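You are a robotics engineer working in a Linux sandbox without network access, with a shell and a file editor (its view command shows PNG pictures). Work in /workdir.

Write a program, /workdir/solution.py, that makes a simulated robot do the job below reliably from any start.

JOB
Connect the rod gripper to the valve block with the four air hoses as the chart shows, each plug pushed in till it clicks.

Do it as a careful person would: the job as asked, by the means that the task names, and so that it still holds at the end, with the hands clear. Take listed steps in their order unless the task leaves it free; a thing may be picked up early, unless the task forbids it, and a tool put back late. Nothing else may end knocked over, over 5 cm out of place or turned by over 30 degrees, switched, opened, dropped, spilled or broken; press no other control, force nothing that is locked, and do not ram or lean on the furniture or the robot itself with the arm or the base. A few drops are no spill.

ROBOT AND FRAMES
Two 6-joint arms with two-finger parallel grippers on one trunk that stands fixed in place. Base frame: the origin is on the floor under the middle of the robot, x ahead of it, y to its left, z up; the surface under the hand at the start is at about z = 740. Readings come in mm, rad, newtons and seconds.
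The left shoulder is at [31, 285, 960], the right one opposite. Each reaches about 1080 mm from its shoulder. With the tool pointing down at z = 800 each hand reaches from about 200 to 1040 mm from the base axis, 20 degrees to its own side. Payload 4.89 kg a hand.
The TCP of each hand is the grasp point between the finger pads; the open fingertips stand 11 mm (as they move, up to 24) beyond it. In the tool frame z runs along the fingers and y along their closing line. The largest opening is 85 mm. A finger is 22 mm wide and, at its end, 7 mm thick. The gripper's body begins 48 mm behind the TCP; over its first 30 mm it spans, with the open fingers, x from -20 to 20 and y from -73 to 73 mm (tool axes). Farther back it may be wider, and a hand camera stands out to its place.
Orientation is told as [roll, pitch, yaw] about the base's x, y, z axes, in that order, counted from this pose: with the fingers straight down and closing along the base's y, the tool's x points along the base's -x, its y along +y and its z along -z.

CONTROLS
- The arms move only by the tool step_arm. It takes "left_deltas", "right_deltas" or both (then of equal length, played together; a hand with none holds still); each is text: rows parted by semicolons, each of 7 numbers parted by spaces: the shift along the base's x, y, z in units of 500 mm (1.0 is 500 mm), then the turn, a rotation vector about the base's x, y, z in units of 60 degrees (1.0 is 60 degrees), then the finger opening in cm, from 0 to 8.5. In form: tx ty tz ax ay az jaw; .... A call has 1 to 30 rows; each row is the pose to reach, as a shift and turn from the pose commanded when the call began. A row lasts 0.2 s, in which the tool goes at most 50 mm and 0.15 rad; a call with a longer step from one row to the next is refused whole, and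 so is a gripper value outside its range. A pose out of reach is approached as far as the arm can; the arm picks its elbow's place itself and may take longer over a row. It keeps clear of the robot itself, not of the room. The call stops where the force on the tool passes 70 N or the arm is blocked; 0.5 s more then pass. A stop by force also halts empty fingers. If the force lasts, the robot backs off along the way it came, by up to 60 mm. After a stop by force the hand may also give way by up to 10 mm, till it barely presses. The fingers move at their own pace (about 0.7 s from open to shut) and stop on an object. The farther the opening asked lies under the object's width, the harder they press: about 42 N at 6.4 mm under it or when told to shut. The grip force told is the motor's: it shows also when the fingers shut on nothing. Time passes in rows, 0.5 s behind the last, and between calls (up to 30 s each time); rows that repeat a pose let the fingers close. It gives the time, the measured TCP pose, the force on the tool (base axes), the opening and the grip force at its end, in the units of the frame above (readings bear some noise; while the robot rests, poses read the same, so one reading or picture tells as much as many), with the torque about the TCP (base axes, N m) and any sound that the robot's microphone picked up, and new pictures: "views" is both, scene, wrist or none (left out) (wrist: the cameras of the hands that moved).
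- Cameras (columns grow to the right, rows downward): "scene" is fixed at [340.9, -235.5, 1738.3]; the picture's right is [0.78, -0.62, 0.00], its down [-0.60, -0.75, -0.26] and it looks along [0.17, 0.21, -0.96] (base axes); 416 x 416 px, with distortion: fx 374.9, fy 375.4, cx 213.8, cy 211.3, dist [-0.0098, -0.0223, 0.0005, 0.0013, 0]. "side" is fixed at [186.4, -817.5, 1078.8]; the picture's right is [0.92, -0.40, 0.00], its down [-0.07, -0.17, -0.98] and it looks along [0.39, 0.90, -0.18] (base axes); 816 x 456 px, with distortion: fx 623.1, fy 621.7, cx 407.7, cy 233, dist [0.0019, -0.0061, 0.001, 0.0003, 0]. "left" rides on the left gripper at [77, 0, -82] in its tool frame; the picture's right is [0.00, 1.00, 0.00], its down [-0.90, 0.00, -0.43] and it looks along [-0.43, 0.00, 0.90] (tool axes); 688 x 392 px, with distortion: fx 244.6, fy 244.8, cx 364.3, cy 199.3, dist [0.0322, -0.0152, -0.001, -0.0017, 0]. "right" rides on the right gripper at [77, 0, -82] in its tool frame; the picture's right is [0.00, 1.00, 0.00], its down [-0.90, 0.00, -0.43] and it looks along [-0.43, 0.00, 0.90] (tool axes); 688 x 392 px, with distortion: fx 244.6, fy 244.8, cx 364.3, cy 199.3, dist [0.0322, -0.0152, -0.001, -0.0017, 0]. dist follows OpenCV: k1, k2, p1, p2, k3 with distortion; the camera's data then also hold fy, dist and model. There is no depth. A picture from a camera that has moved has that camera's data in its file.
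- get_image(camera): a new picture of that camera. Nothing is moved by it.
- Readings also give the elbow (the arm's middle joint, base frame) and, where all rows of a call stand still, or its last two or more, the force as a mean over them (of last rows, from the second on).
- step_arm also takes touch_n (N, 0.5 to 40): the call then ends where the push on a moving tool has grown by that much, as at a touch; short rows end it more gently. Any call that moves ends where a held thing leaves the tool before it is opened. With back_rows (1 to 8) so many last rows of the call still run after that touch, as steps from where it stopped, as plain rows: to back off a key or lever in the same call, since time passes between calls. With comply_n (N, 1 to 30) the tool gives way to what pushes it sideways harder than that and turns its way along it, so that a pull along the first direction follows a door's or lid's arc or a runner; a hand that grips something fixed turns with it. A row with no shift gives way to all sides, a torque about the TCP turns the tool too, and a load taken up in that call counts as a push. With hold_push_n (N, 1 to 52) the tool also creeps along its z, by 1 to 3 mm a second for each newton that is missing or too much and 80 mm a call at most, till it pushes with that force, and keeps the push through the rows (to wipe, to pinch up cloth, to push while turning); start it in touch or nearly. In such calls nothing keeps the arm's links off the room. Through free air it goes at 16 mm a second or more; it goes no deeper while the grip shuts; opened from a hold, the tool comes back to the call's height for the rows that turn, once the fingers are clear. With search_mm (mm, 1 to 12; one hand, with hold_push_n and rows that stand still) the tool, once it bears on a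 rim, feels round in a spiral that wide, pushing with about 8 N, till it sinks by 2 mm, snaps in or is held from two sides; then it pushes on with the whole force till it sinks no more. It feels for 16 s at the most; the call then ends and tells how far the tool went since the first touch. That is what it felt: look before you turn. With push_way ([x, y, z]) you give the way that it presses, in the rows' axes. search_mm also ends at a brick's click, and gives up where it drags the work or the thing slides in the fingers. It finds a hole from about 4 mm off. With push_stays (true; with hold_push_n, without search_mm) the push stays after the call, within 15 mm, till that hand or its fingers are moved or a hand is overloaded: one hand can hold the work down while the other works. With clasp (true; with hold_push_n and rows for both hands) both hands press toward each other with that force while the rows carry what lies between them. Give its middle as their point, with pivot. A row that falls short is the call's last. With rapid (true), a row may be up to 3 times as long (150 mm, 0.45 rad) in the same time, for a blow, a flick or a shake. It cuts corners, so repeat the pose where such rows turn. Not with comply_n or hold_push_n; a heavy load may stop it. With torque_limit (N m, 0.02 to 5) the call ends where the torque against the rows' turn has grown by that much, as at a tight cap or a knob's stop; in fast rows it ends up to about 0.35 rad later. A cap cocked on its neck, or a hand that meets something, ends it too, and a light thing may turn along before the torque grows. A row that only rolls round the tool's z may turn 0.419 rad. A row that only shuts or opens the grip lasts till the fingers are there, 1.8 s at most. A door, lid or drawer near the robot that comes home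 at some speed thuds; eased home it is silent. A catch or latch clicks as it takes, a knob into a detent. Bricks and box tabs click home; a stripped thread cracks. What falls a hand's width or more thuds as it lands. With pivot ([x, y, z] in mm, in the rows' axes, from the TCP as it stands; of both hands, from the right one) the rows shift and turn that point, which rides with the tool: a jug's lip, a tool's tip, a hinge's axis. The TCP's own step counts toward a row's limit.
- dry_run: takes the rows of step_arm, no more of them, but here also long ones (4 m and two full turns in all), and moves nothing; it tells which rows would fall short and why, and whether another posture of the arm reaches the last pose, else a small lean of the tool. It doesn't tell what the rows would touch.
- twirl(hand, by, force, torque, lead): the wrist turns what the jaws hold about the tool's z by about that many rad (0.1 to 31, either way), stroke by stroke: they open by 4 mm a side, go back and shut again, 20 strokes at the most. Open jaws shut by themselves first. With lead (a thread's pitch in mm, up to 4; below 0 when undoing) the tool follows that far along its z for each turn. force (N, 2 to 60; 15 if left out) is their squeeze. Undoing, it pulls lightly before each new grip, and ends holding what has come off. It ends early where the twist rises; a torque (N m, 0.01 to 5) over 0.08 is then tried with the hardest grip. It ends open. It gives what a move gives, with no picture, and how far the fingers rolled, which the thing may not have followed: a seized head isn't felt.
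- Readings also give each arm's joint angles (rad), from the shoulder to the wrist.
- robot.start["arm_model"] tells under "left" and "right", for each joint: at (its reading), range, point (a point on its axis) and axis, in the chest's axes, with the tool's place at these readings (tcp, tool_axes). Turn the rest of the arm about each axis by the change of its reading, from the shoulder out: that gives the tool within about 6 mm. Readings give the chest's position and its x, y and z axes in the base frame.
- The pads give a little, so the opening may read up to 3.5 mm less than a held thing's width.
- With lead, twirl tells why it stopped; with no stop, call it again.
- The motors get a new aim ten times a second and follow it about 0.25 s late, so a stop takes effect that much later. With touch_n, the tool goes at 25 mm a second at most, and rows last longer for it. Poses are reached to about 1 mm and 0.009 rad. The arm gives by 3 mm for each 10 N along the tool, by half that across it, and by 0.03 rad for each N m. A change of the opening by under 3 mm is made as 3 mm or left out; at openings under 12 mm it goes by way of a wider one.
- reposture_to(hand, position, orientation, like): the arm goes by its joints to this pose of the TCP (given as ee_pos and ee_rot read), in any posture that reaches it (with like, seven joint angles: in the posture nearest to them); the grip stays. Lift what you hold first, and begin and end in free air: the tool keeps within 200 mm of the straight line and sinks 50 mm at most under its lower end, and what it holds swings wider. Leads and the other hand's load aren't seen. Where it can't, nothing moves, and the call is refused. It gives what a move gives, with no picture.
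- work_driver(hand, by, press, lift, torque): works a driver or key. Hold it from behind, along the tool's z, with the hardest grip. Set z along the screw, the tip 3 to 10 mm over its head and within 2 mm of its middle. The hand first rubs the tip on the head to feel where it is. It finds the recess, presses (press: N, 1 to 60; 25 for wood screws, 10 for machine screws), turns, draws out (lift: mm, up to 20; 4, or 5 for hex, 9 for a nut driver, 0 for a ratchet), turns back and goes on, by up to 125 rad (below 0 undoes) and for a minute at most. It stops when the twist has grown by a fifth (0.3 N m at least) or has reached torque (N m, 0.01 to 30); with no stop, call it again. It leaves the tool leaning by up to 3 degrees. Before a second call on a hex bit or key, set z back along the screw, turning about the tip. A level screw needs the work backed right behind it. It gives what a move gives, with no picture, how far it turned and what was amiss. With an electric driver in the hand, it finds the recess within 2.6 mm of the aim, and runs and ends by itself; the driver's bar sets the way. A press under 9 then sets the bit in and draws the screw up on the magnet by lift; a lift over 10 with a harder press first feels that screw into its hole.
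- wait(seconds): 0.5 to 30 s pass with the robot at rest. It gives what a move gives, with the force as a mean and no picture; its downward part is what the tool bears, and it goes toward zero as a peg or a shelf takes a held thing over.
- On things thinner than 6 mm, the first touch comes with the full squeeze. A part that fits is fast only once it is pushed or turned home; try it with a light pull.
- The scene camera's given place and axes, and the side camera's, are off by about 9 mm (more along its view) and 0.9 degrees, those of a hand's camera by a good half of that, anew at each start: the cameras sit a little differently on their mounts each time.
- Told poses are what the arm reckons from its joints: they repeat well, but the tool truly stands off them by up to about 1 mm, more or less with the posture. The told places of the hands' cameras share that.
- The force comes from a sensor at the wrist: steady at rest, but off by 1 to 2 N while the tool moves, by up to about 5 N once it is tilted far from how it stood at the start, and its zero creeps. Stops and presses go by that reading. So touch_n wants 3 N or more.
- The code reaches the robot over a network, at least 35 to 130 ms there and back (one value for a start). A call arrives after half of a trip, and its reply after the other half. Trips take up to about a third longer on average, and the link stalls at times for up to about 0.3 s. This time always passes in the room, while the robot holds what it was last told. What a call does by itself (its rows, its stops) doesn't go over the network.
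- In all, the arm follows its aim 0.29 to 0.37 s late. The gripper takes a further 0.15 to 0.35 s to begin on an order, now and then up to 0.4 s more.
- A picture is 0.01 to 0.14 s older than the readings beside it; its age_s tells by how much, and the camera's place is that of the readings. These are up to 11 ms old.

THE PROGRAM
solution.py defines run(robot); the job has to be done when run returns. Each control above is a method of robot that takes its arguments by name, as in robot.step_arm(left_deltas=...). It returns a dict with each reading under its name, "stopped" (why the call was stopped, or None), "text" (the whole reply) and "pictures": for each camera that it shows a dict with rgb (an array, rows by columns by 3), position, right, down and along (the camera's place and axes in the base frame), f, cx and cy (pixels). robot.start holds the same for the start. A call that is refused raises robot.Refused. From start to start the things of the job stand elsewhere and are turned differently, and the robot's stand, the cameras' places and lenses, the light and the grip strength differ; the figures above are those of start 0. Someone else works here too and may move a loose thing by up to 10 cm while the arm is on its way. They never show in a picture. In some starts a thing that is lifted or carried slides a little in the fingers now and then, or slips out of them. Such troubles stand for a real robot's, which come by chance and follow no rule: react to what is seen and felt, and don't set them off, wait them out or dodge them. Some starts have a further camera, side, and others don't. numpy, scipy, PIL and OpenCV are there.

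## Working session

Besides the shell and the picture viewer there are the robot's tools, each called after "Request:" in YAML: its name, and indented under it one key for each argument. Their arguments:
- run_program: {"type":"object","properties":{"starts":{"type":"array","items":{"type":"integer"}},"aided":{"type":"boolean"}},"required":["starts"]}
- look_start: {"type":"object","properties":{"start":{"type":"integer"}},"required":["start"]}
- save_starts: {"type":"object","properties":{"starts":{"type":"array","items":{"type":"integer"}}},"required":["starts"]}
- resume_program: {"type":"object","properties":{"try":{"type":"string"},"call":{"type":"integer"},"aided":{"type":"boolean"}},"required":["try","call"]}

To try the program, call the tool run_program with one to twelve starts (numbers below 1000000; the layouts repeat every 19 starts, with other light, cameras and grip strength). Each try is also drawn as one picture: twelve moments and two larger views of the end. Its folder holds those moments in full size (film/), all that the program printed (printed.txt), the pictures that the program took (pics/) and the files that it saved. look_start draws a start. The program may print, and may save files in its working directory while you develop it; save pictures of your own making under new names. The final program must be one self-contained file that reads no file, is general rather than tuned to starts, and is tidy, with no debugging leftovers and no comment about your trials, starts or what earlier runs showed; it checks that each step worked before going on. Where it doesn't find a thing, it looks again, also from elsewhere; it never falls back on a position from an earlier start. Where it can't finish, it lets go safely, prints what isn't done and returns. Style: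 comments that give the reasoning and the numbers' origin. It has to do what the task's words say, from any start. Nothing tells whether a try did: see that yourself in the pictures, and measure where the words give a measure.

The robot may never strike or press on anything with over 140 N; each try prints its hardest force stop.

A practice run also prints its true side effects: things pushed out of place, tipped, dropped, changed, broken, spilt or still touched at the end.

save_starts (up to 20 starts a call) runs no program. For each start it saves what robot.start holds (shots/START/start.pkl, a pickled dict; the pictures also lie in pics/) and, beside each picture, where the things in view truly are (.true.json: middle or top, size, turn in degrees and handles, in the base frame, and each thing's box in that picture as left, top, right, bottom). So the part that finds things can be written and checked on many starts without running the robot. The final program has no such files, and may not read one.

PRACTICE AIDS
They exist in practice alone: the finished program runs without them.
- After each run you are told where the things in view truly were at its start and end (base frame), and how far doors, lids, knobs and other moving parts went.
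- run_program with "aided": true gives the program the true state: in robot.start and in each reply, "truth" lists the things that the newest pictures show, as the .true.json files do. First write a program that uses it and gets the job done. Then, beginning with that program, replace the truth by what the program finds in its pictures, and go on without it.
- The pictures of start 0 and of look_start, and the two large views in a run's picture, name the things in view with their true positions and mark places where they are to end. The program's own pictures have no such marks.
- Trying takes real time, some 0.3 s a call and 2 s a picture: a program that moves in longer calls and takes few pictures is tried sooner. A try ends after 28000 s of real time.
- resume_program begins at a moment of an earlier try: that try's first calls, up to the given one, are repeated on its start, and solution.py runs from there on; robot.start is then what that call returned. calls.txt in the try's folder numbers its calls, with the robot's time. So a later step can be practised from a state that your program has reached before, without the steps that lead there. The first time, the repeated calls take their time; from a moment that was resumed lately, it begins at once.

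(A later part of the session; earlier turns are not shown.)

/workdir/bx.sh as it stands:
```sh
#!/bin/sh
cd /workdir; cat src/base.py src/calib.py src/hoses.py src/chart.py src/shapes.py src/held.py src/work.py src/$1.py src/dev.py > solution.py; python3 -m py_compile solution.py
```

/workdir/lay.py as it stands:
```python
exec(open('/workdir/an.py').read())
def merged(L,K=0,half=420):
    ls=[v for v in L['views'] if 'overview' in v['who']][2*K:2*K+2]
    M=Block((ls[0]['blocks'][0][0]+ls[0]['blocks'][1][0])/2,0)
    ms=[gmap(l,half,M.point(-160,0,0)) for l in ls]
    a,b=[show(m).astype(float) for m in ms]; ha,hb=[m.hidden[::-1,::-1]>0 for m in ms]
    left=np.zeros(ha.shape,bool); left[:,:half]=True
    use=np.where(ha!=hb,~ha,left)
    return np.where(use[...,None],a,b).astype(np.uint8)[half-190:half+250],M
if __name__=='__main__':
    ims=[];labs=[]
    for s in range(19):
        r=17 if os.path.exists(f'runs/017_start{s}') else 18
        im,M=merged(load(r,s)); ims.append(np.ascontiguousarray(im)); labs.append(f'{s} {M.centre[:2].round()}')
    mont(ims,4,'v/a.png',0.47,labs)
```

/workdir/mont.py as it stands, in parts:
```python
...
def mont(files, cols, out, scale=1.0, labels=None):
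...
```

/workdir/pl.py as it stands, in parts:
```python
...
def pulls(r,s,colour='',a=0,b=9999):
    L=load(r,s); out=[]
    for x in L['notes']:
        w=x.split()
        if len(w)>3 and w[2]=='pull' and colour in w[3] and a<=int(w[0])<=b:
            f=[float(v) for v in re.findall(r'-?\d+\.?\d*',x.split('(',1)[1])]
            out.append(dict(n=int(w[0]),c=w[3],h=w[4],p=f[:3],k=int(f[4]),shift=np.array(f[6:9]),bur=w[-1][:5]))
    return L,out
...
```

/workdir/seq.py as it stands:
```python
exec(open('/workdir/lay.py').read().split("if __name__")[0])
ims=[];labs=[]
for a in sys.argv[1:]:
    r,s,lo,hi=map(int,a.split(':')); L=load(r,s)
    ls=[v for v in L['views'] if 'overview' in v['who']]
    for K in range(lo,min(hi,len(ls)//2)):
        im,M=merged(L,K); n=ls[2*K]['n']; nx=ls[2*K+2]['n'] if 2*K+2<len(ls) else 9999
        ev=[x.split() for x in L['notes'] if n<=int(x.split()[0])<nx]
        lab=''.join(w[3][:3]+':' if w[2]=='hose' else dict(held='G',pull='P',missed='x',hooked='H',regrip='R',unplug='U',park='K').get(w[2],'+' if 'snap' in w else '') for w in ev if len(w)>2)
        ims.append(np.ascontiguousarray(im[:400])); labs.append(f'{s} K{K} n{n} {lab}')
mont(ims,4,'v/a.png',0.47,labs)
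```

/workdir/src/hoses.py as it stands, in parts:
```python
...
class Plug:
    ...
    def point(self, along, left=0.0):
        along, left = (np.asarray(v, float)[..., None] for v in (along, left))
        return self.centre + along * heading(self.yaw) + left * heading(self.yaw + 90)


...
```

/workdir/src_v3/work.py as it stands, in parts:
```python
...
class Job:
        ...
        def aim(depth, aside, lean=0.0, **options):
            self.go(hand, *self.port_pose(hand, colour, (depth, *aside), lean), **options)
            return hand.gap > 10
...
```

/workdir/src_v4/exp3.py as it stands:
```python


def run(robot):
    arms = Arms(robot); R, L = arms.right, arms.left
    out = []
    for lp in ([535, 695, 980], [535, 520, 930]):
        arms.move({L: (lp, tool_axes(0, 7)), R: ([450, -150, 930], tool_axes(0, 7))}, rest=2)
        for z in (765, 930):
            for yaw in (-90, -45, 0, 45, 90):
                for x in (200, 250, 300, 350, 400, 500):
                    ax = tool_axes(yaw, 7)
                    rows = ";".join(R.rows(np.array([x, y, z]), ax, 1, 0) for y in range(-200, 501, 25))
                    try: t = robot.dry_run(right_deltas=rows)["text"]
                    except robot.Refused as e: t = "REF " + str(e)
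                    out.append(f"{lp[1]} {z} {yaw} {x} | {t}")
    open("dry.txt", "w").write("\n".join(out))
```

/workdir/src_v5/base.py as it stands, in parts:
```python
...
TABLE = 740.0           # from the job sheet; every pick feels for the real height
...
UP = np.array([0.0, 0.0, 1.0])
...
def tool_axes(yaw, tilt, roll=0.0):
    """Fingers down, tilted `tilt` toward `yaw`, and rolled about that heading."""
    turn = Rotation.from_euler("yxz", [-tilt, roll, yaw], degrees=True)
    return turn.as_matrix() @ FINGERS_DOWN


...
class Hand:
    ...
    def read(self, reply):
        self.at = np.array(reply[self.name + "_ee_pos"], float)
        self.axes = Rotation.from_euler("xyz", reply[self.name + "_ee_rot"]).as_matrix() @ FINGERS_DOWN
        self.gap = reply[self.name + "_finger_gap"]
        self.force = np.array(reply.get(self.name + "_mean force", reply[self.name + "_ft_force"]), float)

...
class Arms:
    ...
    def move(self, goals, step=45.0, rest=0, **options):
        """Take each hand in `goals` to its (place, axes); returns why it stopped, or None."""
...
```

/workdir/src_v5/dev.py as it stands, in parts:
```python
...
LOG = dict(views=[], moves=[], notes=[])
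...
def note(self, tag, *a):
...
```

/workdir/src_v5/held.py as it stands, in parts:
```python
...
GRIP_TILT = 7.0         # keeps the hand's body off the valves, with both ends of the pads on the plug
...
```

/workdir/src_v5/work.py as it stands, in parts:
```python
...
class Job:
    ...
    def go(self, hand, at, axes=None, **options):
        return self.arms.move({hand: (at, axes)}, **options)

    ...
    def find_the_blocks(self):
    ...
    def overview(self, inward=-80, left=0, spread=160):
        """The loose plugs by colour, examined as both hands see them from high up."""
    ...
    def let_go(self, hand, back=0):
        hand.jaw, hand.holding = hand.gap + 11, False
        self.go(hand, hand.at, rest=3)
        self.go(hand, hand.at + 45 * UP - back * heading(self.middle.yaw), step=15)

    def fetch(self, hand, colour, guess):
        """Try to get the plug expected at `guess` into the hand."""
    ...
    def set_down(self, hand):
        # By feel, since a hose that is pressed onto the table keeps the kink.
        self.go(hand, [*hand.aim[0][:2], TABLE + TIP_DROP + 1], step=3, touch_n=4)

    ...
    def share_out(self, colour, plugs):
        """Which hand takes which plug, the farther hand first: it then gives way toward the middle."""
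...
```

View /workdir/v/a.png

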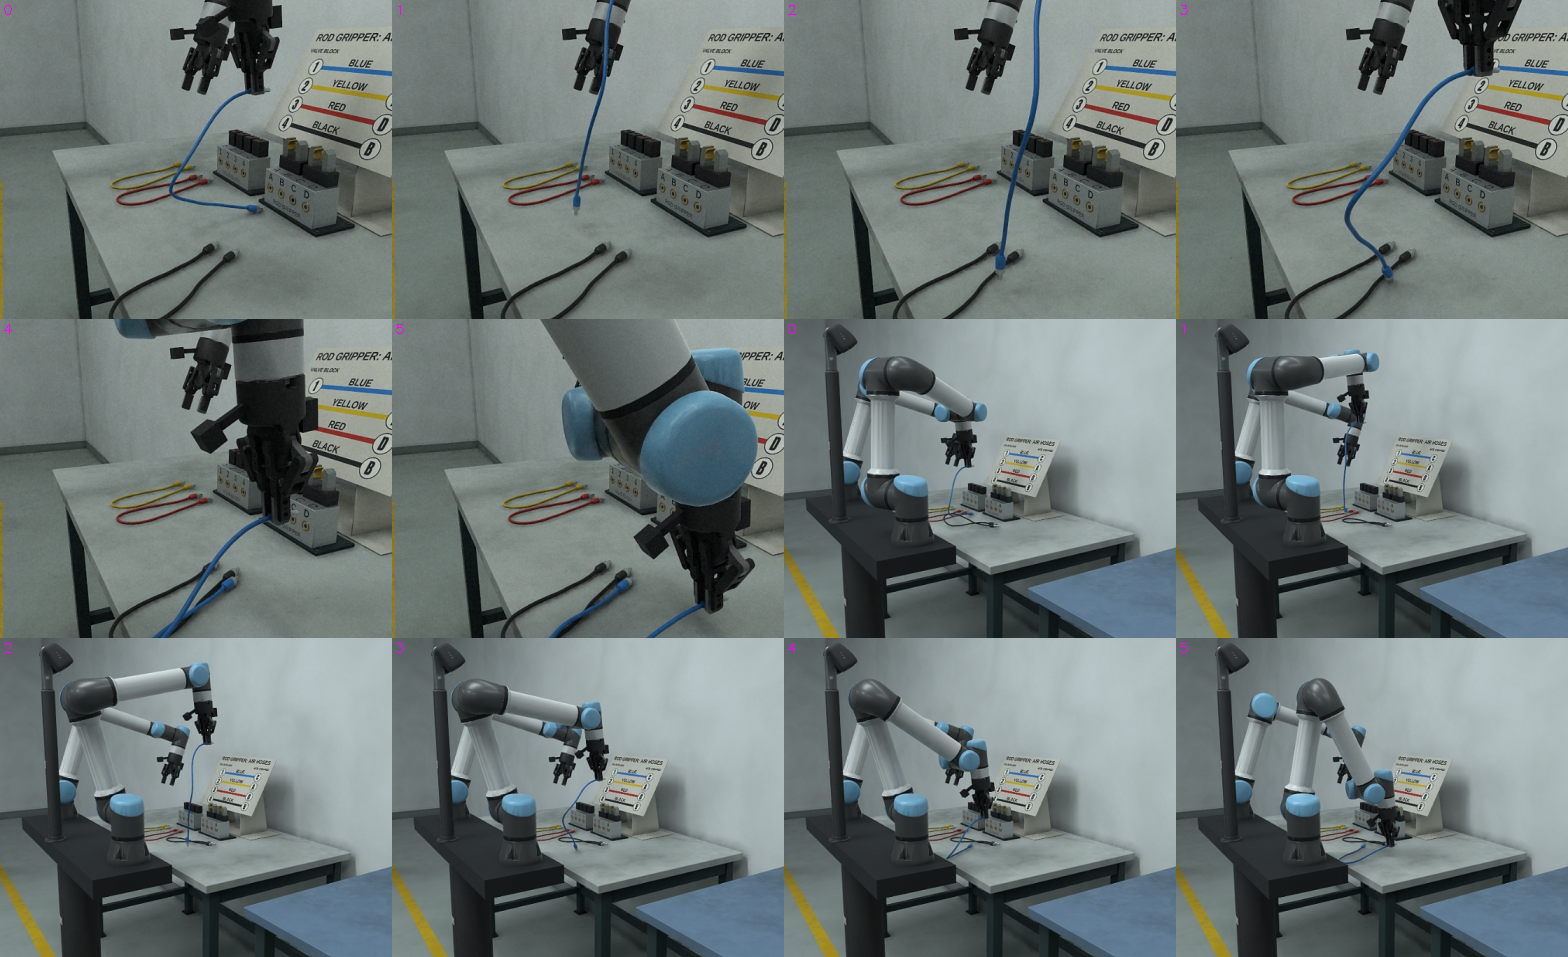

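View /workdir/v/b.png

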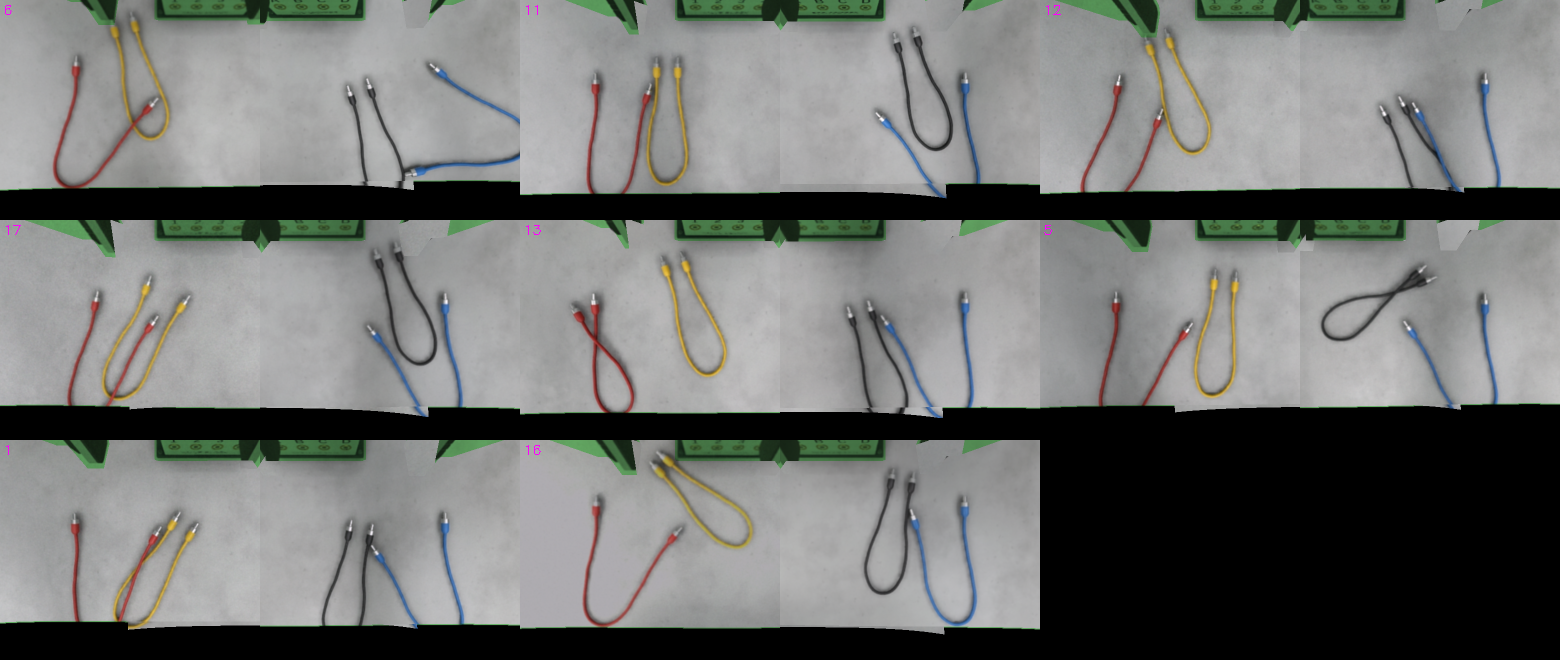

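```bash
cd /workdir
python3 - <<'E'
exec(open('/workdir/lay.py').read().split("if __name__")[0])
ims=[cv2.resize(cv2.imread(f'runs/019_start{s}/x_{c}{k}_scene.png')[60:360,60:360],None,fx=1.3,fy=1.3) for s,c in ((13,'red'),) for k in range(6)]
ims+=[cv2.imread(f'runs/019_start{s}/x_{c}{k}_side.png')[40:430,230:620] for s,c in ((13,'red'),) for k in range(6)]
mont(ims,4,'v/a.png',1,[str(i%6) for i in range(12)])
E
grep -h '!!' runs/019*/notes.txt; for a in "018_start1 red" "018_start15 blue" "018_start12 red" "017_start5 blue" "017_start17 blue" "018_start7 yellow"; do set -- $a; echo == $a; grep -E "gauge $2|held|regrip" runs/$1/notes.txt | grep -B1 -A1 -E "regrip" | cut -c1-110 | head -12; done
```

```text
== 018_start1 red
191 t277 gauge red right tiperr[7.0 36.3] pitch 31 -13.50 None
200 t294 regrip
204 t299 held right tiperr[14.3 -2.6] pitch -13 13.30
214 t310 gauge red right tiperr[17.9 8.7] pitch 3 -13.50 None
223 t327 regrip
280 t419 held right tiperr[-1.0 -2.5] pitch -10 14.00
--
505 t763 gauge red right tiperr[1.7 25.6] pitch 9 -13.50 None
514 t780 regrip
518 t785 held right tiperr[4.3 19.7] pitch 2 13.50
528 t796 gauge red right tiperr[4.2 19.5] pitch 2 -13.50 None
537 t813 regrip
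== 018_start15 blue
115 t201 gauge blue left tiperr[0.8 0.9] pitch 1 -13.50 None
124 t216 regrip
128 t222 held left tiperr[2.1 -0.4] pitch 0 14.00
138 t231 gauge blue left tiperr[2.7 -0.7] pitch 0 -13.50 None
147 t246 regrip
151 t252 held left tiperr[3.9 -0.8] pitch 0 13.60
== 018_start12 red
332 t537 gauge red left tiperr[-2.3 3.0] pitch -10 4.50 [-1.6, -12.4] [1.7, 0.5, -10.6]
341 t555 regrip
345 t561 held left tiperr[7.1 -1.9] pitch -11 14.00
351 t570 gauge red left tiperr[-0.1 1.5] pitch -11 0.00 [1.0, -7.2] [7.9, 2.6, -10.6]
359 t587 regrip
363 t593 held left tiperr[5.7 -2.9] pitch -11 13.70
== 017_start5 blue
212 t310 gauge blue right tiperr[-5.3 2.0] pitch -14 9.00 [2.0, -6.2] [1.3, 0.4, -12.2]
221 t326 regrip
225 t332 held right tiperr[1.7 -1.7] pitch -5 14.10
== 017_start17 blue
140 t219 gauge blue right tiperr[-3.4 1.9] pitch -11 4.50 [1.0, -9.6] [2.8, 0.9, -8.7]
149 t235 regrip
153 t241 held right tiperr[4.2 1.5] pitch 0 14.10
== 018_start7 yellow
248 t401 gauge yellow left tiperr[0.4 -2.0] pitch 16 -4.50 [2.0, -20.0] [0.2, 0.1, 16.2]
257 t419 regrip
261 t425 held left tiperr[4.7 -0.3] pitch 0 14.00
```

View /workdir/v/a.png

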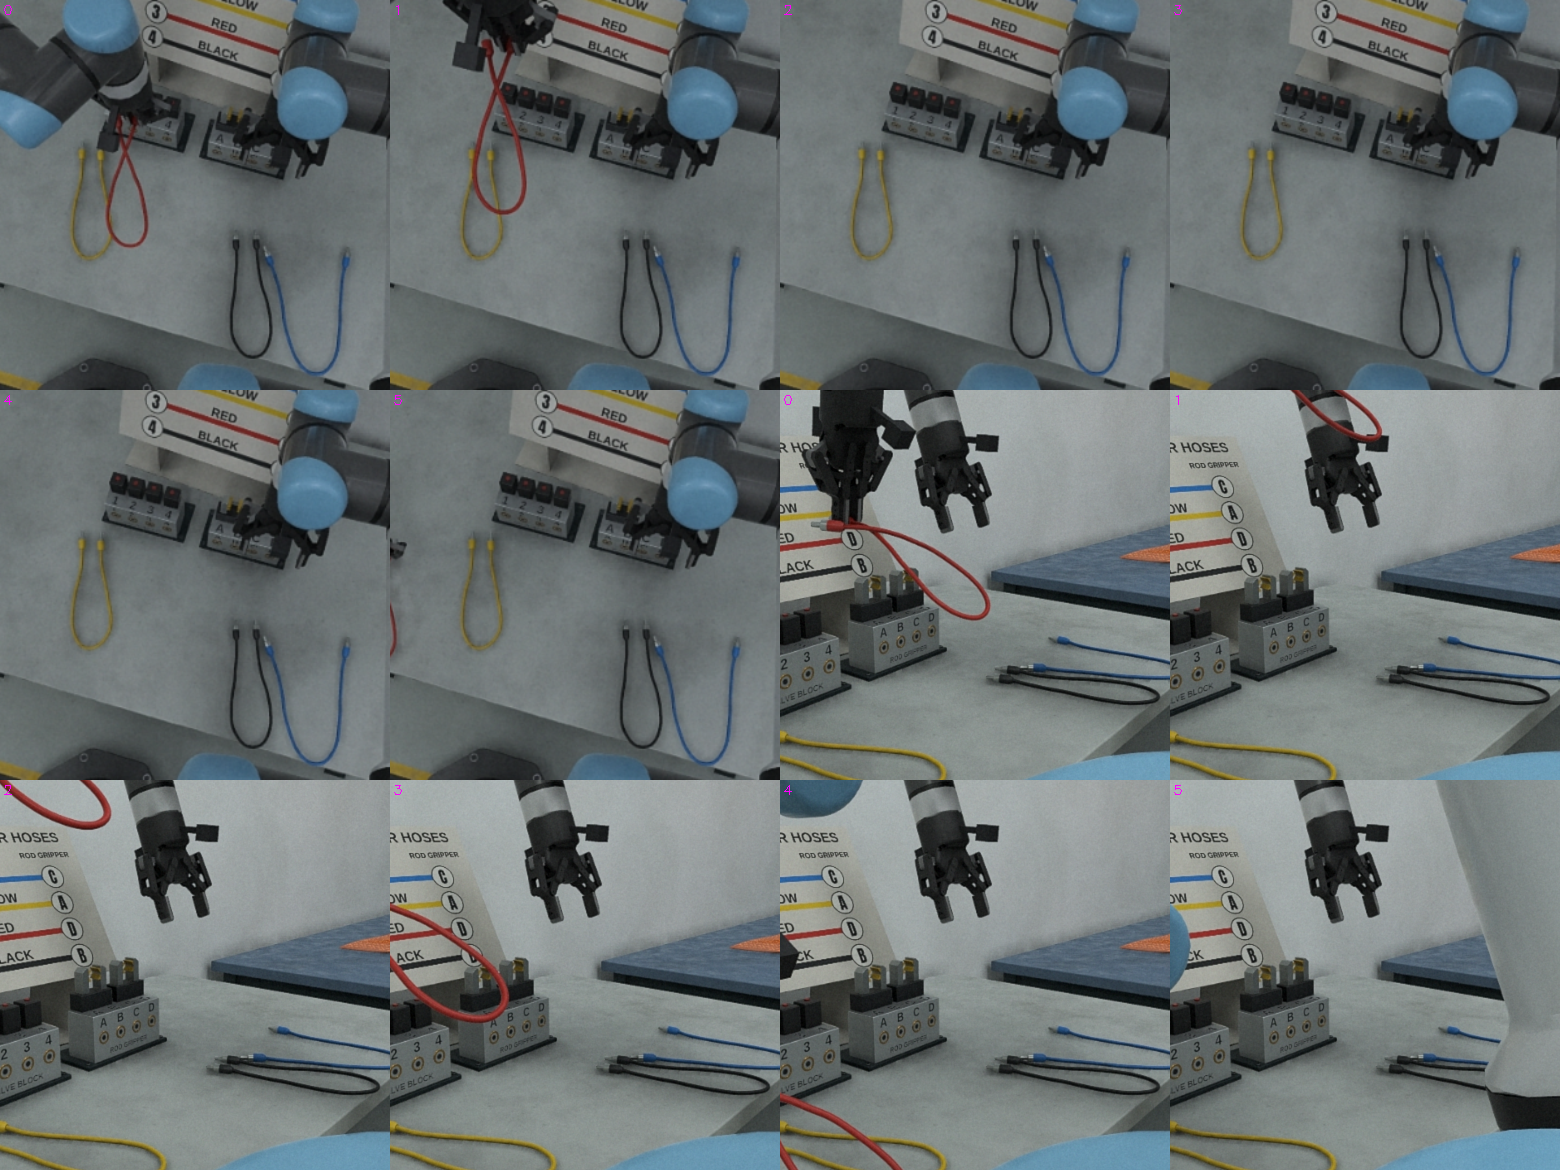

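```bash
cd /workdir && cat src/exp3.py; cat > src/exp5.py <<'E'

def snap(self, tag):
    for cam in ("side", "scene"):
        if cam in self.arms.robot.start["pictures"]:
            p = self.arms.robot.get_image(camera=cam)["pictures"][cam]
            cv2.imwrite(f"x_{tag}_{cam}.png", p["rgb"][..., ::-1])
def work(self):
    self.find_the_blocks()
    self.ports = {c: dict(zip(self.arms.hands, p)) for c, p in dict(blue=(0, 2), yellow=(1, 0), red=(2, 3), black=(3, 1)).items()}
    found = self.overview()
    T = [t for t in self.arms.robot.last["truth"] if "plug" in t["name"]]
    t = max(T, key=lambda t: t["centre"][2]); colour = t["name"].split()[0]
    variant = int(self.arms.robot.start["pictures"]["left"]["f"] * 10) % 3
    ends = self.share_out(colour, found[colour])
    hand, plug = min(ends, key=lambda e: np.linalg.norm(e[1].centre - t["centre"]))
    print("variant", variant, colour, hand.name)
    self.note("hose", colour)
    if not self.fetch(hand, colour, plug):
        return
    other = self.arms.other(hand)
    self.go(other, self.middle.point(-150, other.side * 380, 200), tool_axes(0, 0))
    axes = tool_axes(0, GRIP_TILT)
    at = hand.aim[0].copy(); at[0] = min(at[0], self.middle.centre[0] - 80)
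    self.go(hand, [*at[:2], TABLE + 330], axes, step=15, rest=3); snap(self, "0")
    tip = [tool_axes(0, 75), tool_axes(0, 7, hand.side * 65), tool_axes(0, 45, hand.side * 45)][variant]
    print(self.go(hand, [*at[:2], TABLE + 360], tip, step=15, rest=5)); snap(self, "1")
    print(self.go(hand, [*at[:2], TABLE + 520], tip, step=15, rest=5)); snap(self, "2")
    print(self.go(hand, [*at[:2], TABLE + 480], axes, step=15, rest=5)); snap(self, "3")
    self.go(hand, [*at[:2], TABLE + 330], axes, step=12, rest=1)
    self.go(hand, [at[0] - 50, at[1] + hand.side * 30, TABLE + 180], axes, step=12, rest=1)
    self.go(hand, [at[0], at[1] + hand.side * 60, TABLE + 60], axes, step=12, rest=1)
    self.set_down(hand); self.let_go(hand)
    self.overview()
Job.work = work
def run(robot):
    Job(robot).work()
E
./bx.sh exp5
```

```text
def run(robot):
    arms = Arms(robot); R, L = arms.right, arms.left
    out = []
    arms.move({L: ([450, 150, 930], tool_axes(0, 7)), R: ([450, -400, 930], tool_axes(0, 7))}, rest=2)
    for z in (765, 930, 1030):
        for yaw in (-120, -90, -60, 0, 60, 90):
            for x in (175, 200, 225, 250, 275, 300):
                ax = tool_axes(yaw, 7)
                for k, ys in enumerate((range(150, 651, 25), range(150, -201, -25))):
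                    rows = ";".join(L.rows(np.array([x, y, z]), ax, 1, 0) for y in ys)
                    try: t = robot.dry_run(left_deltas=rows)["text"]
                    except robot.Refused as e: t = "REF " + str(e)
                    out.append(f"{k} {z} {yaw} {x} | {t}")
    open("dry.txt", "w").write("\n".join(out))
```

Request:
run_program:
  starts: [13,32,51,17,36,55,18,37,3,22]
  aided: true

```text
start 13: the program ran to its end; ended at 70 s after 54 calls; force stops 0; side effects: none; picture: runs/020_start13/film.png
truly, at the start (base frame, mm): blue air hose middle [437.0, -193.0, 743.0]; blue hose plug middle [549.0, -117.0, 747.0], turned -65.0 degrees; blue hose plug middle [567.0, -155.0, 747.0], turned -65.0 degrees; yellow air hose middle [532.0, 67.0, 743.0]; yellow hose plug middle [654.0, 131.0, 747.0], turned -71.0 degrees; yellow hose plug middle [663.0, 91.0, 747.0], turned -70.0 degrees; red air hose middle [522.0, -54.0, 745.0]; red hose plug middle [633.0, 6.0, 747.0], turned 125.0 degrees; red hose plug middle [652.0, -23.0, 749.0], turned 96.0 degrees; black air hose middle [432.0, -301.0, 743.0]; black hose plug middle [553.0, -241.0, 747.0], turned -73.0 degrees; black hose plug middle [565.0, -281.0, 747.0], turned -73.0 degrees
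truly, at the end (base frame, mm): blue air hose middle [437.0, -193.0, 743.0]; blue hose plug middle [549.0, -117.0, 747.0], turned -65.0 degrees; blue hose plug middle [567.0, -155.0, 747.0], turned -65.0 degrees; yellow air hose middle [532.0, 67.0, 743.0]; yellow hose plug middle [654.0, 131.0, 747.0], turned -71.0 degrees; yellow hose plug middle [663.0, 91.0, 747.0], turned -70.0 degrees; red air hose middle [618.0, -33.0, 768.0]; red hose plug middle [695.0, 70.0, 748.0], turned 149.0 degrees; red hose plug middle [729.0, -39.0, 842.0], turned 70.0 degrees; black air hose middle [432.0, -301.0, 743.0]; black hose plug middle [553.0, -241.0, 747.0], turned -73.0 degrees; black hose plug middle [565.0, -281.0, 747.0], turned -73.0 degrees; hose chart middle [944.0, -113.0, 928.0], turned -95.0 degrees
variant 1 red left
fell short
fell short
None

start 32: the program ran to its end; ended at 70 s after 53 calls; force stops 0; side effects: none; picture: runs/020_start32/film.png
truly, at the start (base frame, mm): blue air hose middle [437.0, -193.0, 743.0]; blue hose plug middle [549.0, -117.0, 747.0], turned -65.0 degrees; blue hose plug middle [567.0, -155.0, 747.0], turned -65.0 degrees; yellow air hose middle [532.0, 67.0, 743.0]; yellow hose plug middle [654.0, 131.0, 747.0], turned -71.0 degrees; yellow hose plug middle [663.0, 91.0, 747.0], turned -70.0 degrees; red air hose middle [522.0, -54.0, 745.0]; red hose plug middle [633.0, 6.0, 747.0], turned 125.0 degrees; red hose plug middle [652.0, -23.0, 749.0], turned 96.0 degrees; black air hose middle [432.0, -301.0, 743.0]; black hose plug middle [553.0, -241.0, 747.0], turned -73.0 degrees; black hose plug middle [565.0, -281.0, 747.0], turned -73.0 degrees
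truly, at the end (base frame, mm): blue air hose middle [437.0, -193.0, 743.0]; blue hose plug middle [549.0, -117.0, 747.0], turned -65.0 degrees; blue hose plug middle [567.0, -155.0, 747.0], turned -65.0 degrees; yellow air hose middle [532.0, 67.0, 743.0]; yellow hose plug middle [654.0, 131.0, 747.0], turned -71.0 degrees; yellow hose plug middle [663.0, 91.0, 747.0], turned -70.0 degrees; red air hose middle [504.0, 9.0, 747.0]; red hose plug middle [619.0, -81.0, 747.0], turned 64.0 degrees; red hose plug middle [648.0, 34.0, 747.0], turned 88.0 degrees; black air hose middle [432.0, -301.0, 743.0]; black hose plug middle [553.0, -241.0, 747.0], turned -73.0 degrees; black hose plug middle [565.0, -281.0, 747.0], turned -73.0 degrees; hose chart middle [944.0, -113.0, 928.0], turned -95.0 degrees
variant 1 red left
fell short
fell short
None

start 51: the program ran to its end; ended at 69 s after 53 calls; force stops 0; side effects: none; picture: runs/020_start51/film.png
truly, at the start (base frame, mm): blue air hose middle [437.0, -193.0, 743.0]; blue hose plug middle [549.0, -117.0, 747.0], turned -65.0 degrees; blue hose plug middle [567.0, -155.0, 747.0], turned -65.0 degrees; yellow air hose middle [532.0, 67.0, 743.0]; yellow hose plug middle [654.0, 131.0, 747.0], turned -71.0 degrees; yellow hose plug middle [663.0, 91.0, 747.0], turned -70.0 degrees; red air hose middle [522.0, -54.0, 745.0]; red hose plug middle [633.0, 6.0, 747.0], turned 125.0 degrees; red hose plug middle [652.0, -23.0, 749.0], turned 96.0 degrees; black air hose middle [432.0, -301.0, 743.0]; black hose plug middle [553.0, -241.0, 747.0], turned -73.0 degrees; black hose plug middle [565.0, -281.0, 747.0], turned -73.0 degrees; hose chart middle [944.0, -113.0, 928.0], turned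 -95.0 degrees
truly, at the end (base frame, mm): blue air hose middle [437.0, -193.0, 743.0]; blue hose plug middle [550.0, -117.0, 747.0], turned -65.0 degrees; blue hose plug middle [567.0, -155.0, 747.0], turned -65.0 degrees; yellow air hose middle [532.0, 67.0, 743.0]; yellow hose plug middle [654.0, 131.0, 747.0], turned -71.0 degrees; yellow hose plug middle [663.0, 91.0, 747.0], turned -70.0 degrees; red air hose middle [507.0, -18.0, 747.0]; red hose plug middle [614.0, -136.0, 747.0], turned 54.0 degrees; red hose plug middle [651.0, 36.0, 747.0], turned 94.0 degrees; black air hose middle [432.0, -301.0, 743.0]; black hose plug middle [553.0, -241.0, 747.0], turned -73.0 degrees; black hose plug middle [565.0, -281.0, 747.0], turned -73.0 degrees; hose chart middle [944.0, -113.0, 928.0], turned -95.0 degrees
variant 1 red left
fell short
fell short
None

start 17: the program ran to its end; ended at 69 s after 54 calls; force stops 0; side effects: none; picture: runs/020_start17/film.png
truly, at the start (base frame, mm): blue air hose middle [389.0, -154.0, 745.0]; blue hose plug middle [523.0, -148.0, 747.0], turned 95.0 degrees; blue hose plug middle [510.0, -189.0, 749.0], turned 69.0 degrees; yellow air hose middle [379.0, 201.0, 743.0]; yellow hose plug middle [508.0, 159.0, 747.0], turned -117.0 degrees; yellow hose plug middle [489.0, 121.0, 747.0], turned -117.0 degrees; red air hose middle [419.0, -36.0, 743.0]; red hose plug middle [536.0, 34.0, 747.0], turned -67.0 degrees; red hose plug middle [551.0, -4.0, 747.0], turned -67.0 degrees; black air hose middle [448.0, -349.0, 743.0]; black hose plug middle [568.0, -286.0, 747.0], turned -71.0 degrees; black hose plug middle [582.0, -326.0, 747.0], turned -71.0 degrees; hose chart middle [838.0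, -57.0, 928.0], turned -90.0 degrees
truly, at the end (base frame, mm): blue air hose middle [388.0, -140.0, 745.0]; blue hose plug middle [503.0, -73.0, 747.0], turned 124.0 degrees; blue hose plug middle [513.0, -123.0, 749.0], turned 91.0 degrees; yellow air hose middle [379.0, 201.0, 743.0]; yellow hose plug middle [508.0, 159.0, 747.0], turned -117.0 degrees; yellow hose plug middle [489.0, 121.0, 747.0], turned -117.0 degrees; red air hose middle [419.0, -36.0, 743.0]; red hose plug middle [536.0, 34.0, 747.0], turned -67.0 degrees; red hose plug middle [551.0, -4.0, 747.0], turned -67.0 degrees; black air hose middle [448.0, -349.0, 743.0]; black hose plug middle [568.0, -286.0, 747.0], turned -71.0 degrees; black hose plug middle [582.0, -326.0, 747.0], turned -71.0 degrees; hose chart middle [838.0, -57.0, 928.0], turned -90.0 degrees
variant 1 blue left
fell short
fell short
None

start 36: the program ran to its end; ended at 67 s after 54 calls; force stops 0; side effects: none; picture: runs/020_start36/film.png
truly, at the start (base frame, mm): blue air hose middle [389.0, -154.0, 745.0]; blue hose plug middle [523.0, -148.0, 747.0], turned 95.0 degrees; blue hose plug middle [510.0, -189.0, 749.0], turned 69.0 degrees; yellow air hose middle [379.0, 201.0, 743.0]; yellow hose plug middle [508.0, 159.0, 747.0], turned -117.0 degrees; yellow hose plug middle [489.0, 121.0, 747.0], turned -117.0 degrees; red air hose middle [419.0, -36.0, 743.0]; red hose plug middle [536.0, 34.0, 747.0], turned -67.0 degrees; red hose plug middle [551.0, -4.0, 747.0], turned -67.0 degrees; black air hose middle [448.0, -349.0, 743.0]; black hose plug middle [568.0, -286.0, 747.0], turned -71.0 degrees; black hose plug middle [582.0, -326.0, 747.0], turned -71.0 degrees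; hose chart middle [838.0, -57.0, 928.0], turned -90.0 degrees
truly, at the end (base frame, mm): blue air hose middle [384.0, -144.0, 746.0]; blue hose plug middle [479.0, -56.0, 747.0], turned 135.0 degrees; blue hose plug middle [512.0, -122.0, 748.0], turned 96.0 degrees; yellow air hose middle [379.0, 201.0, 743.0]; yellow hose plug middle [508.0, 159.0, 747.0], turned -117.0 degrees; yellow hose plug middle [489.0, 121.0, 747.0], turned -117.0 degrees; red air hose middle [419.0, -35.0, 743.0]; red hose plug middle [536.0, 35.0, 747.0], turned -67.0 degrees; red hose plug middle [552.0, -5.0, 747.0], turned -68.0 degrees; black air hose middle [448.0, -349.0, 743.0]; black hose plug middle [568.0, -286.0, 747.0], turned -71.0 degrees; black hose plug middle [582.0, -326.0, 747.0], turned -71.0 degrees; hose chart middle [838.0, -57.0, 928.0], turned -90.0 degrees
variant 1 blue left
fell short
fell short
None

start 55: the program ran to its end; ended at 68 s after 55 calls; force stops 0; side effects: none; picture: runs/020_start55/film.png
truly, at the start (base frame, mm): blue air hose middle [389.0, -154.0, 745.0]; blue hose plug middle [523.0, -148.0, 747.0], turned 95.0 degrees; blue hose plug middle [510.0, -189.0, 749.0], turned 69.0 degrees; yellow air hose middle [379.0, 201.0, 743.0]; yellow hose plug middle [508.0, 159.0, 747.0], turned -117.0 degrees; yellow hose plug middle [489.0, 121.0, 747.0], turned -117.0 degrees; red air hose middle [419.0, -36.0, 743.0]; red hose plug middle [536.0, 34.0, 747.0], turned -67.0 degrees; red hose plug middle [551.0, -4.0, 747.0], turned -67.0 degrees; black air hose middle [448.0, -349.0, 743.0]; black hose plug middle [568.0, -286.0, 747.0], turned -71.0 degrees; black hose plug middle [582.0, -326.0, 747.0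], turned -71.0 degrees; hose chart middle [838.0, -57.0, 928.0], turned -90.0 degrees
truly, at the end (base frame, mm): blue air hose middle [407.0, -166.0, 745.0]; blue hose plug middle [530.0, -137.0, 747.0], turned 107.0 degrees; blue hose plug middle [536.0, -200.0, 749.0], turned 72.0 degrees; yellow air hose middle [379.0, 201.0, 743.0]; yellow hose plug middle [508.0, 159.0, 747.0], turned -117.0 degrees; yellow hose plug middle [489.0, 121.0, 747.0], turned -117.0 degrees; red air hose middle [419.0, -36.0, 743.0]; red hose plug middle [536.0, 34.0, 747.0], turned -67.0 degrees; red hose plug middle [551.0, -4.0, 747.0], turned -67.0 degrees; black air hose middle [448.0, -349.0, 743.0]; black hose plug middle [568.0, -286.0, 747.0], turned -71.0 degrees; black hose plug middle [582.0, -326.0, 747.0], turned -71.0 degrees; hose chart middle [838.0, -57.0, 928.0], turned -90.0 degrees
variant 1 blue left
fell short
fell short
None

start 18: the program ran to its end; ended at 70 s after 54 calls; force stops 0; side effects: none; picture: runs/020_start18/film.png
truly, at the start (base frame, mm): blue air hose middle [478.0, -143.0, 743.0]; blue hose plug middle [610.0, -109.0, 747.0], turned -85.0 degrees; blue hose plug middle [613.0, -151.0, 747.0], turned -85.0 degrees; yellow air hose middle [490.0, 173.0, 745.0]; yellow hose plug middle [619.0, 156.0, 749.0], turned 89.0 degrees; yellow hose plug middle [611.0, 120.0, 747.0], turned 63.0 degrees; red air hose middle [530.0, 82.0, 743.0]; red hose plug middle [657.0, 45.0, 747.0], turned -116.0 degrees; red hose plug middle [651.0, 17.0, 747.0], turned -111.0 degrees; black air hose middle [564.0, -342.0, 743.0]; black hose plug middle [699.0, -333.0, 747.0], turned -95.0 degrees; black hose plug middle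 [696.0, -375.0, 747.0], turned -95.0 degrees; hose chart middle [960.0, -85.0, 928.0], turned -88.0 degrees
truly, at the end (base frame, mm): blue air hose middle [478.0, -143.0, 743.0]; blue hose plug middle [610.0, -109.0, 747.0], turned -85.0 degrees; blue hose plug middle [613.0, -151.0, 747.0], turned -85.0 degrees; yellow air hose middle [490.0, 112.0, 748.0]; yellow hose plug middle [619.0, 90.0, 748.0], turned 85.0 degrees; yellow hose plug middle [608.0, 55.0, 747.0], turned 59.0 degrees; red air hose middle [530.0, 79.0, 743.0]; red hose plug middle [659.0, 45.0, 747.0], turned -112.0 degrees; red hose plug middle [647.0, 6.0, 747.0], turned -115.0 degrees; black air hose middle [564.0, -342.0, 743.0]; black hose plug middle [699.0, -333.0, 747.0], turned -95.0 degrees; black hose plug middle [696.0, -375.0, 747.0], turned -95.0 degrees; hose chart middle [960.0, -85.0, 928.0], turned -88.0 degrees
variant 1 yellow right
fell short
fell short
fell short

start 37: the program ran to its end; ended at 70 s after 54 calls; force stops 0; side effects: none; picture: runs/020_start37/film.png
truly, at the start (base frame, mm): blue air hose middle [478.0, -143.0, 743.0]; blue hose plug middle [610.0, -109.0, 747.0], turned -85.0 degrees; blue hose plug middle [613.0, -151.0, 747.0], turned -85.0 degrees; yellow air hose middle [490.0, 173.0, 745.0]; yellow hose plug middle [619.0, 156.0, 749.0], turned 89.0 degrees; yellow hose plug middle [611.0, 120.0, 747.0], turned 63.0 degrees; red air hose middle [530.0, 82.0, 743.0]; red hose plug middle [657.0, 45.0, 747.0], turned -116.0 degrees; red hose plug middle [651.0, 17.0, 747.0], turned -111.0 degrees; black air hose middle [564.0, -342.0, 743.0]; black hose plug middle [699.0, -333.0, 747.0], turned -95.0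 degrees; black hose plug middle [696.0, -375.0, 747.0], turned -95.0 degrees
truly, at the end (base frame, mm): blue air hose middle [478.0, -143.0, 743.0]; blue hose plug middle [610.0, -109.0, 747.0], turned -85.0 degrees; blue hose plug middle [613.0, -151.0, 747.0], turned -85.0 degrees; yellow air hose middle [491.0, 112.0, 748.0]; yellow hose plug middle [619.0, 90.0, 747.0], turned 86.0 degrees; yellow hose plug middle [607.0, 53.0, 747.0], turned 59.0 degrees; red air hose middle [530.0, 80.0, 743.0]; red hose plug middle [654.0, 37.0, 747.0], turned -120.0 degrees; red hose plug middle [650.0, 15.0, 747.0], turned -111.0 degrees; black air hose middle [564.0, -342.0, 743.0]; black hose plug middle [699.0, -333.0, 747.0], turned -95.0 degrees; black hose plug middle [696.0, -375.0, 747.0], turned -95.0 degrees; hose chart middle [960.0, -85.0, 928.0], turned -88.0 degrees
variant 1 yellow right
fell short
fell short
fell short

start 3: the program ran to its end; ended at 72 s after 53 calls; force stops 0; side effects: none; picture: runs/020_start3/film.png
truly, at the start (base frame, mm): blue air hose middle [333.0, 21.0, 743.0]; blue hose plug middle [453.0, 61.0, 747.0], turned -85.0 degrees; blue hose plug middle [471.0, 44.0, 747.0], turned -75.0 degrees; yellow air hose middle [341.0, 288.0, 743.0]; yellow hose plug middle [476.0, 298.0, 747.0], turned -95.0 degrees; yellow hose plug middle [473.0, 256.0, 747.0], turned -95.0 degrees; red air hose middle [344.0, 174.0, 745.0]; red hose plug middle [474.0, 174.0, 748.0], turned 96.0 degrees; red hose plug middle [449.0, 100.0, 747.0], turned 51.0 degrees; black air hose middle [315.0, -103.0, 743.0]; black hose plug middle [434.0, -38.0, 747.0], turned -70.0 degrees; black hose plug middle [448.0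, -78.0, 747.0], turned -70.0 degrees; hose chart middle [846.0, 98.0, 928.0], turned -91.0 degrees
truly, at the end (base frame, mm): blue air hose middle [334.0, 20.0, 743.0]; blue hose plug middle [454.0, 62.0, 747.0], turned -83.0 degrees; blue hose plug middle [471.0, 44.0, 747.0], turned -75.0 degrees; yellow air hose middle [340.0, 289.0, 743.0]; yellow hose plug middle [476.0, 298.0, 747.0], turned -95.0 degrees; yellow hose plug middle [472.0, 264.0, 747.0], turned -90.0 degrees; red air hose middle [340.0, 218.0, 747.0]; red hose plug middle [476.0, 233.0, 748.0], turned 95.0 degrees; red hose plug middle [395.0, 94.0, 747.0], turned 24.0 degrees; black air hose middle [315.0, -103.0, 743.0]; black hose plug middle [434.0, -38.0, 747.0], turned -70.0 degrees; black hose plug middle [448.0, -78.0, 747.0], turned -70.0 degrees; hose chart middle [846.0, 98.0, 928.0], turned -91.0 degrees
variant 1 red left
None
None
None

start 22: the program ran to its end; ended at 85 s after 66 calls; force stops 0; side effects: none; picture: runs/020_start22/film.png
truly, at the start (base frame, mm): blue air hose middle [333.0, 21.0, 743.0]; blue hose plug middle [453.0, 61.0, 747.0], turned -85.0 degrees; blue hose plug middle [471.0, 44.0, 747.0], turned -75.0 degrees; yellow air hose middle [341.0, 288.0, 743.0]; yellow hose plug middle [476.0, 298.0, 747.0], turned -95.0 degrees; yellow hose plug middle [473.0, 256.0, 747.0], turned -95.0 degrees; red air hose middle [344.0, 174.0, 745.0]; red hose plug middle [474.0, 174.0, 748.0], turned 96.0 degrees; red hose plug middle [449.0, 100.0, 747.0], turned 51.0 degrees; black air hose middle [315.0, -103.0, 743.0]; black hose plug middle [434.0, -38.0, 747.0], turned -70.0 degrees; black hose plug middle [448.0, -78.0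, 747.0], turned -70.0 degrees; hose chart middle [846.0, 97.0, 928.0], turned -91.0 degrees
truly, at the end (base frame, mm): blue air hose middle [335.0, 16.0, 743.0]; blue hose plug middle [458.0, 62.0, 747.0], turned -73.0 degrees; blue hose plug middle [469.0, 43.0, 747.0], turned -73.0 degrees; yellow air hose middle [341.0, 288.0, 743.0]; yellow hose plug middle [476.0, 298.0, 747.0], turned -95.0 degrees; yellow hose plug middle [473.0, 256.0, 747.0], turned -95.0 degrees; red air hose middle [354.0, 179.0, 747.0]; red hose plug middle [473.0, 108.0, 748.0], turned 65.0 degrees; red hose plug middle [367.0, 65.0, 747.0], turned -9.0 degrees; black air hose middle [315.0, -103.0, 743.0]; black hose plug middle [434.0, -38.0, 747.0], turned -70.0 degrees; black hose plug middle [448.0, -78.0, 747.0], turned -70.0 degrees; hose chart middle [846.0, 97.0, 928.0], turned -91.0 degrees
variant 1 red right
fell short
fell short
None
```

```bash
cd /workdir && cat > src/exp6.py <<'E'

def snap(self, tag, colour):
    for cam in ("side", "scene"):
        if cam in self.arms.robot.start["pictures"]:
            r = self.arms.robot.get_image(camera=cam); p = r["pictures"][cam]
            cv2.imwrite(f"x_{tag}_{cam}.png", p["rgb"][..., ::-1])
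            T = [t for t in r["truth"] if "plug" in t["name"] and colour in t["name"]]
            LOG["notes"].append(f"0 t0 snap {tag} {cam} " + " ".join(f"{np.round(t['centre']).tolist()} {t.get('turn')} {t.get('tilt')}" for t in T))
def work(self):
    self.find_the_blocks()
    self.ports = {c: dict(zip(self.arms.hands, p)) for c, p in dict(blue=(0, 2), yellow=(1, 0), red=(2, 3), black=(3, 1)).items()}
    L, R = self.arms.hands
    self.arms.move({L: ([450, 300, 1000], tool_axes(0, 7)), R: ([450, -520, 930], tool_axes(0, 7))}, rest=2)
    out = []
    for tilt in (7, 40, 70):
        for z in (1070, 1220, 1320):
            for x in (300, 375, 450, 550, 650):
                for k, ys in enumerate((range(300, 701, 50), range(300, -351, -50))):
                    rows = ";".join(L.rows(np.array([x, y, z]), tool_axes(0, tilt), 1, 0) for y in ys)
                    try: t = self.arms.robot.dry_run(left_deltas=rows)["text"]
                    except self.arms.robot.Refused as e: t = "REF " + str(e)
                    out.append(f"{k} {z} {tilt} {x} | {t}")
    open("dry.txt", "w").write("\n".join(out))
    found = self.overview()
    T = [t for t in self.arms.robot.last["truth"] if "plug" in t["name"]]
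    t = max(T, key=lambda t: t["centre"][2]); colour = t["name"].split()[0]
    ends = self.share_out(colour, found[colour])
    hand, plug = min(ends, key=lambda e: np.linalg.norm(e[1].centre - t["centre"]))
    self.note("hose", colour)
    if not self.fetch(hand, colour, plug):
        return
    other = self.arms.other(hand)
    self.go(other, self.middle.point(-150, other.side * 380, 200), tool_axes(0, 0))
    at = hand.aim[0].copy(); at[0] = min(at[0], self.middle.centre[0] - 110)
    self.go(hand, [*at[:2], TABLE + 150], tool_axes(0, 7), step=15)
    self.go(hand, [*at[:2], TABLE + 330], tool_axes(0, 70), step=15, rest=3); snap(self, "a", colour)
    self.go(hand, [*at[:2], TABLE + 560], tool_axes(0, 70), step=15, rest=3); snap(self, "b", colour)
    hang = np.array([500, hand.side * 420, TABLE])
    P = [[(0, 0, 480, 70), (-20, 20, 330, 40), (-20, 70, 180, 7), (50, 130, 92, 7)],
         [(70, 0, 480, 7), (70, 0, 330, 7), (20, 30, 180, 7), (70, 110, 92, 7)],
         [(0, 0, 490, 70), (-100, 30, 350, 45), (-100, 80, 180, 7), (20, 140, 92, 7)]]
    for n, path in enumerate(P * 2):
        self.go(hand, hang + 560 * UP, tool_axes(0, 70), step=18, rest=5)
        if n == 0: snap(self, "c", colour)
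        for f, o, z, tilt in path:
            s = self.go(hand, hang + [f, hand.side * o, z], tool_axes(0, tilt), step=14)
            if s: self.note("short", n, z, s)
        snap(self, f"p{n}", colour); self.note("side", hand.side, hand.holding)
    self.set_down(hand); self.let_go(hand)
Job.work = work
def run(robot):
    Job(robot).work()
E
./bx.sh exp6
```

```text
(no output)
```

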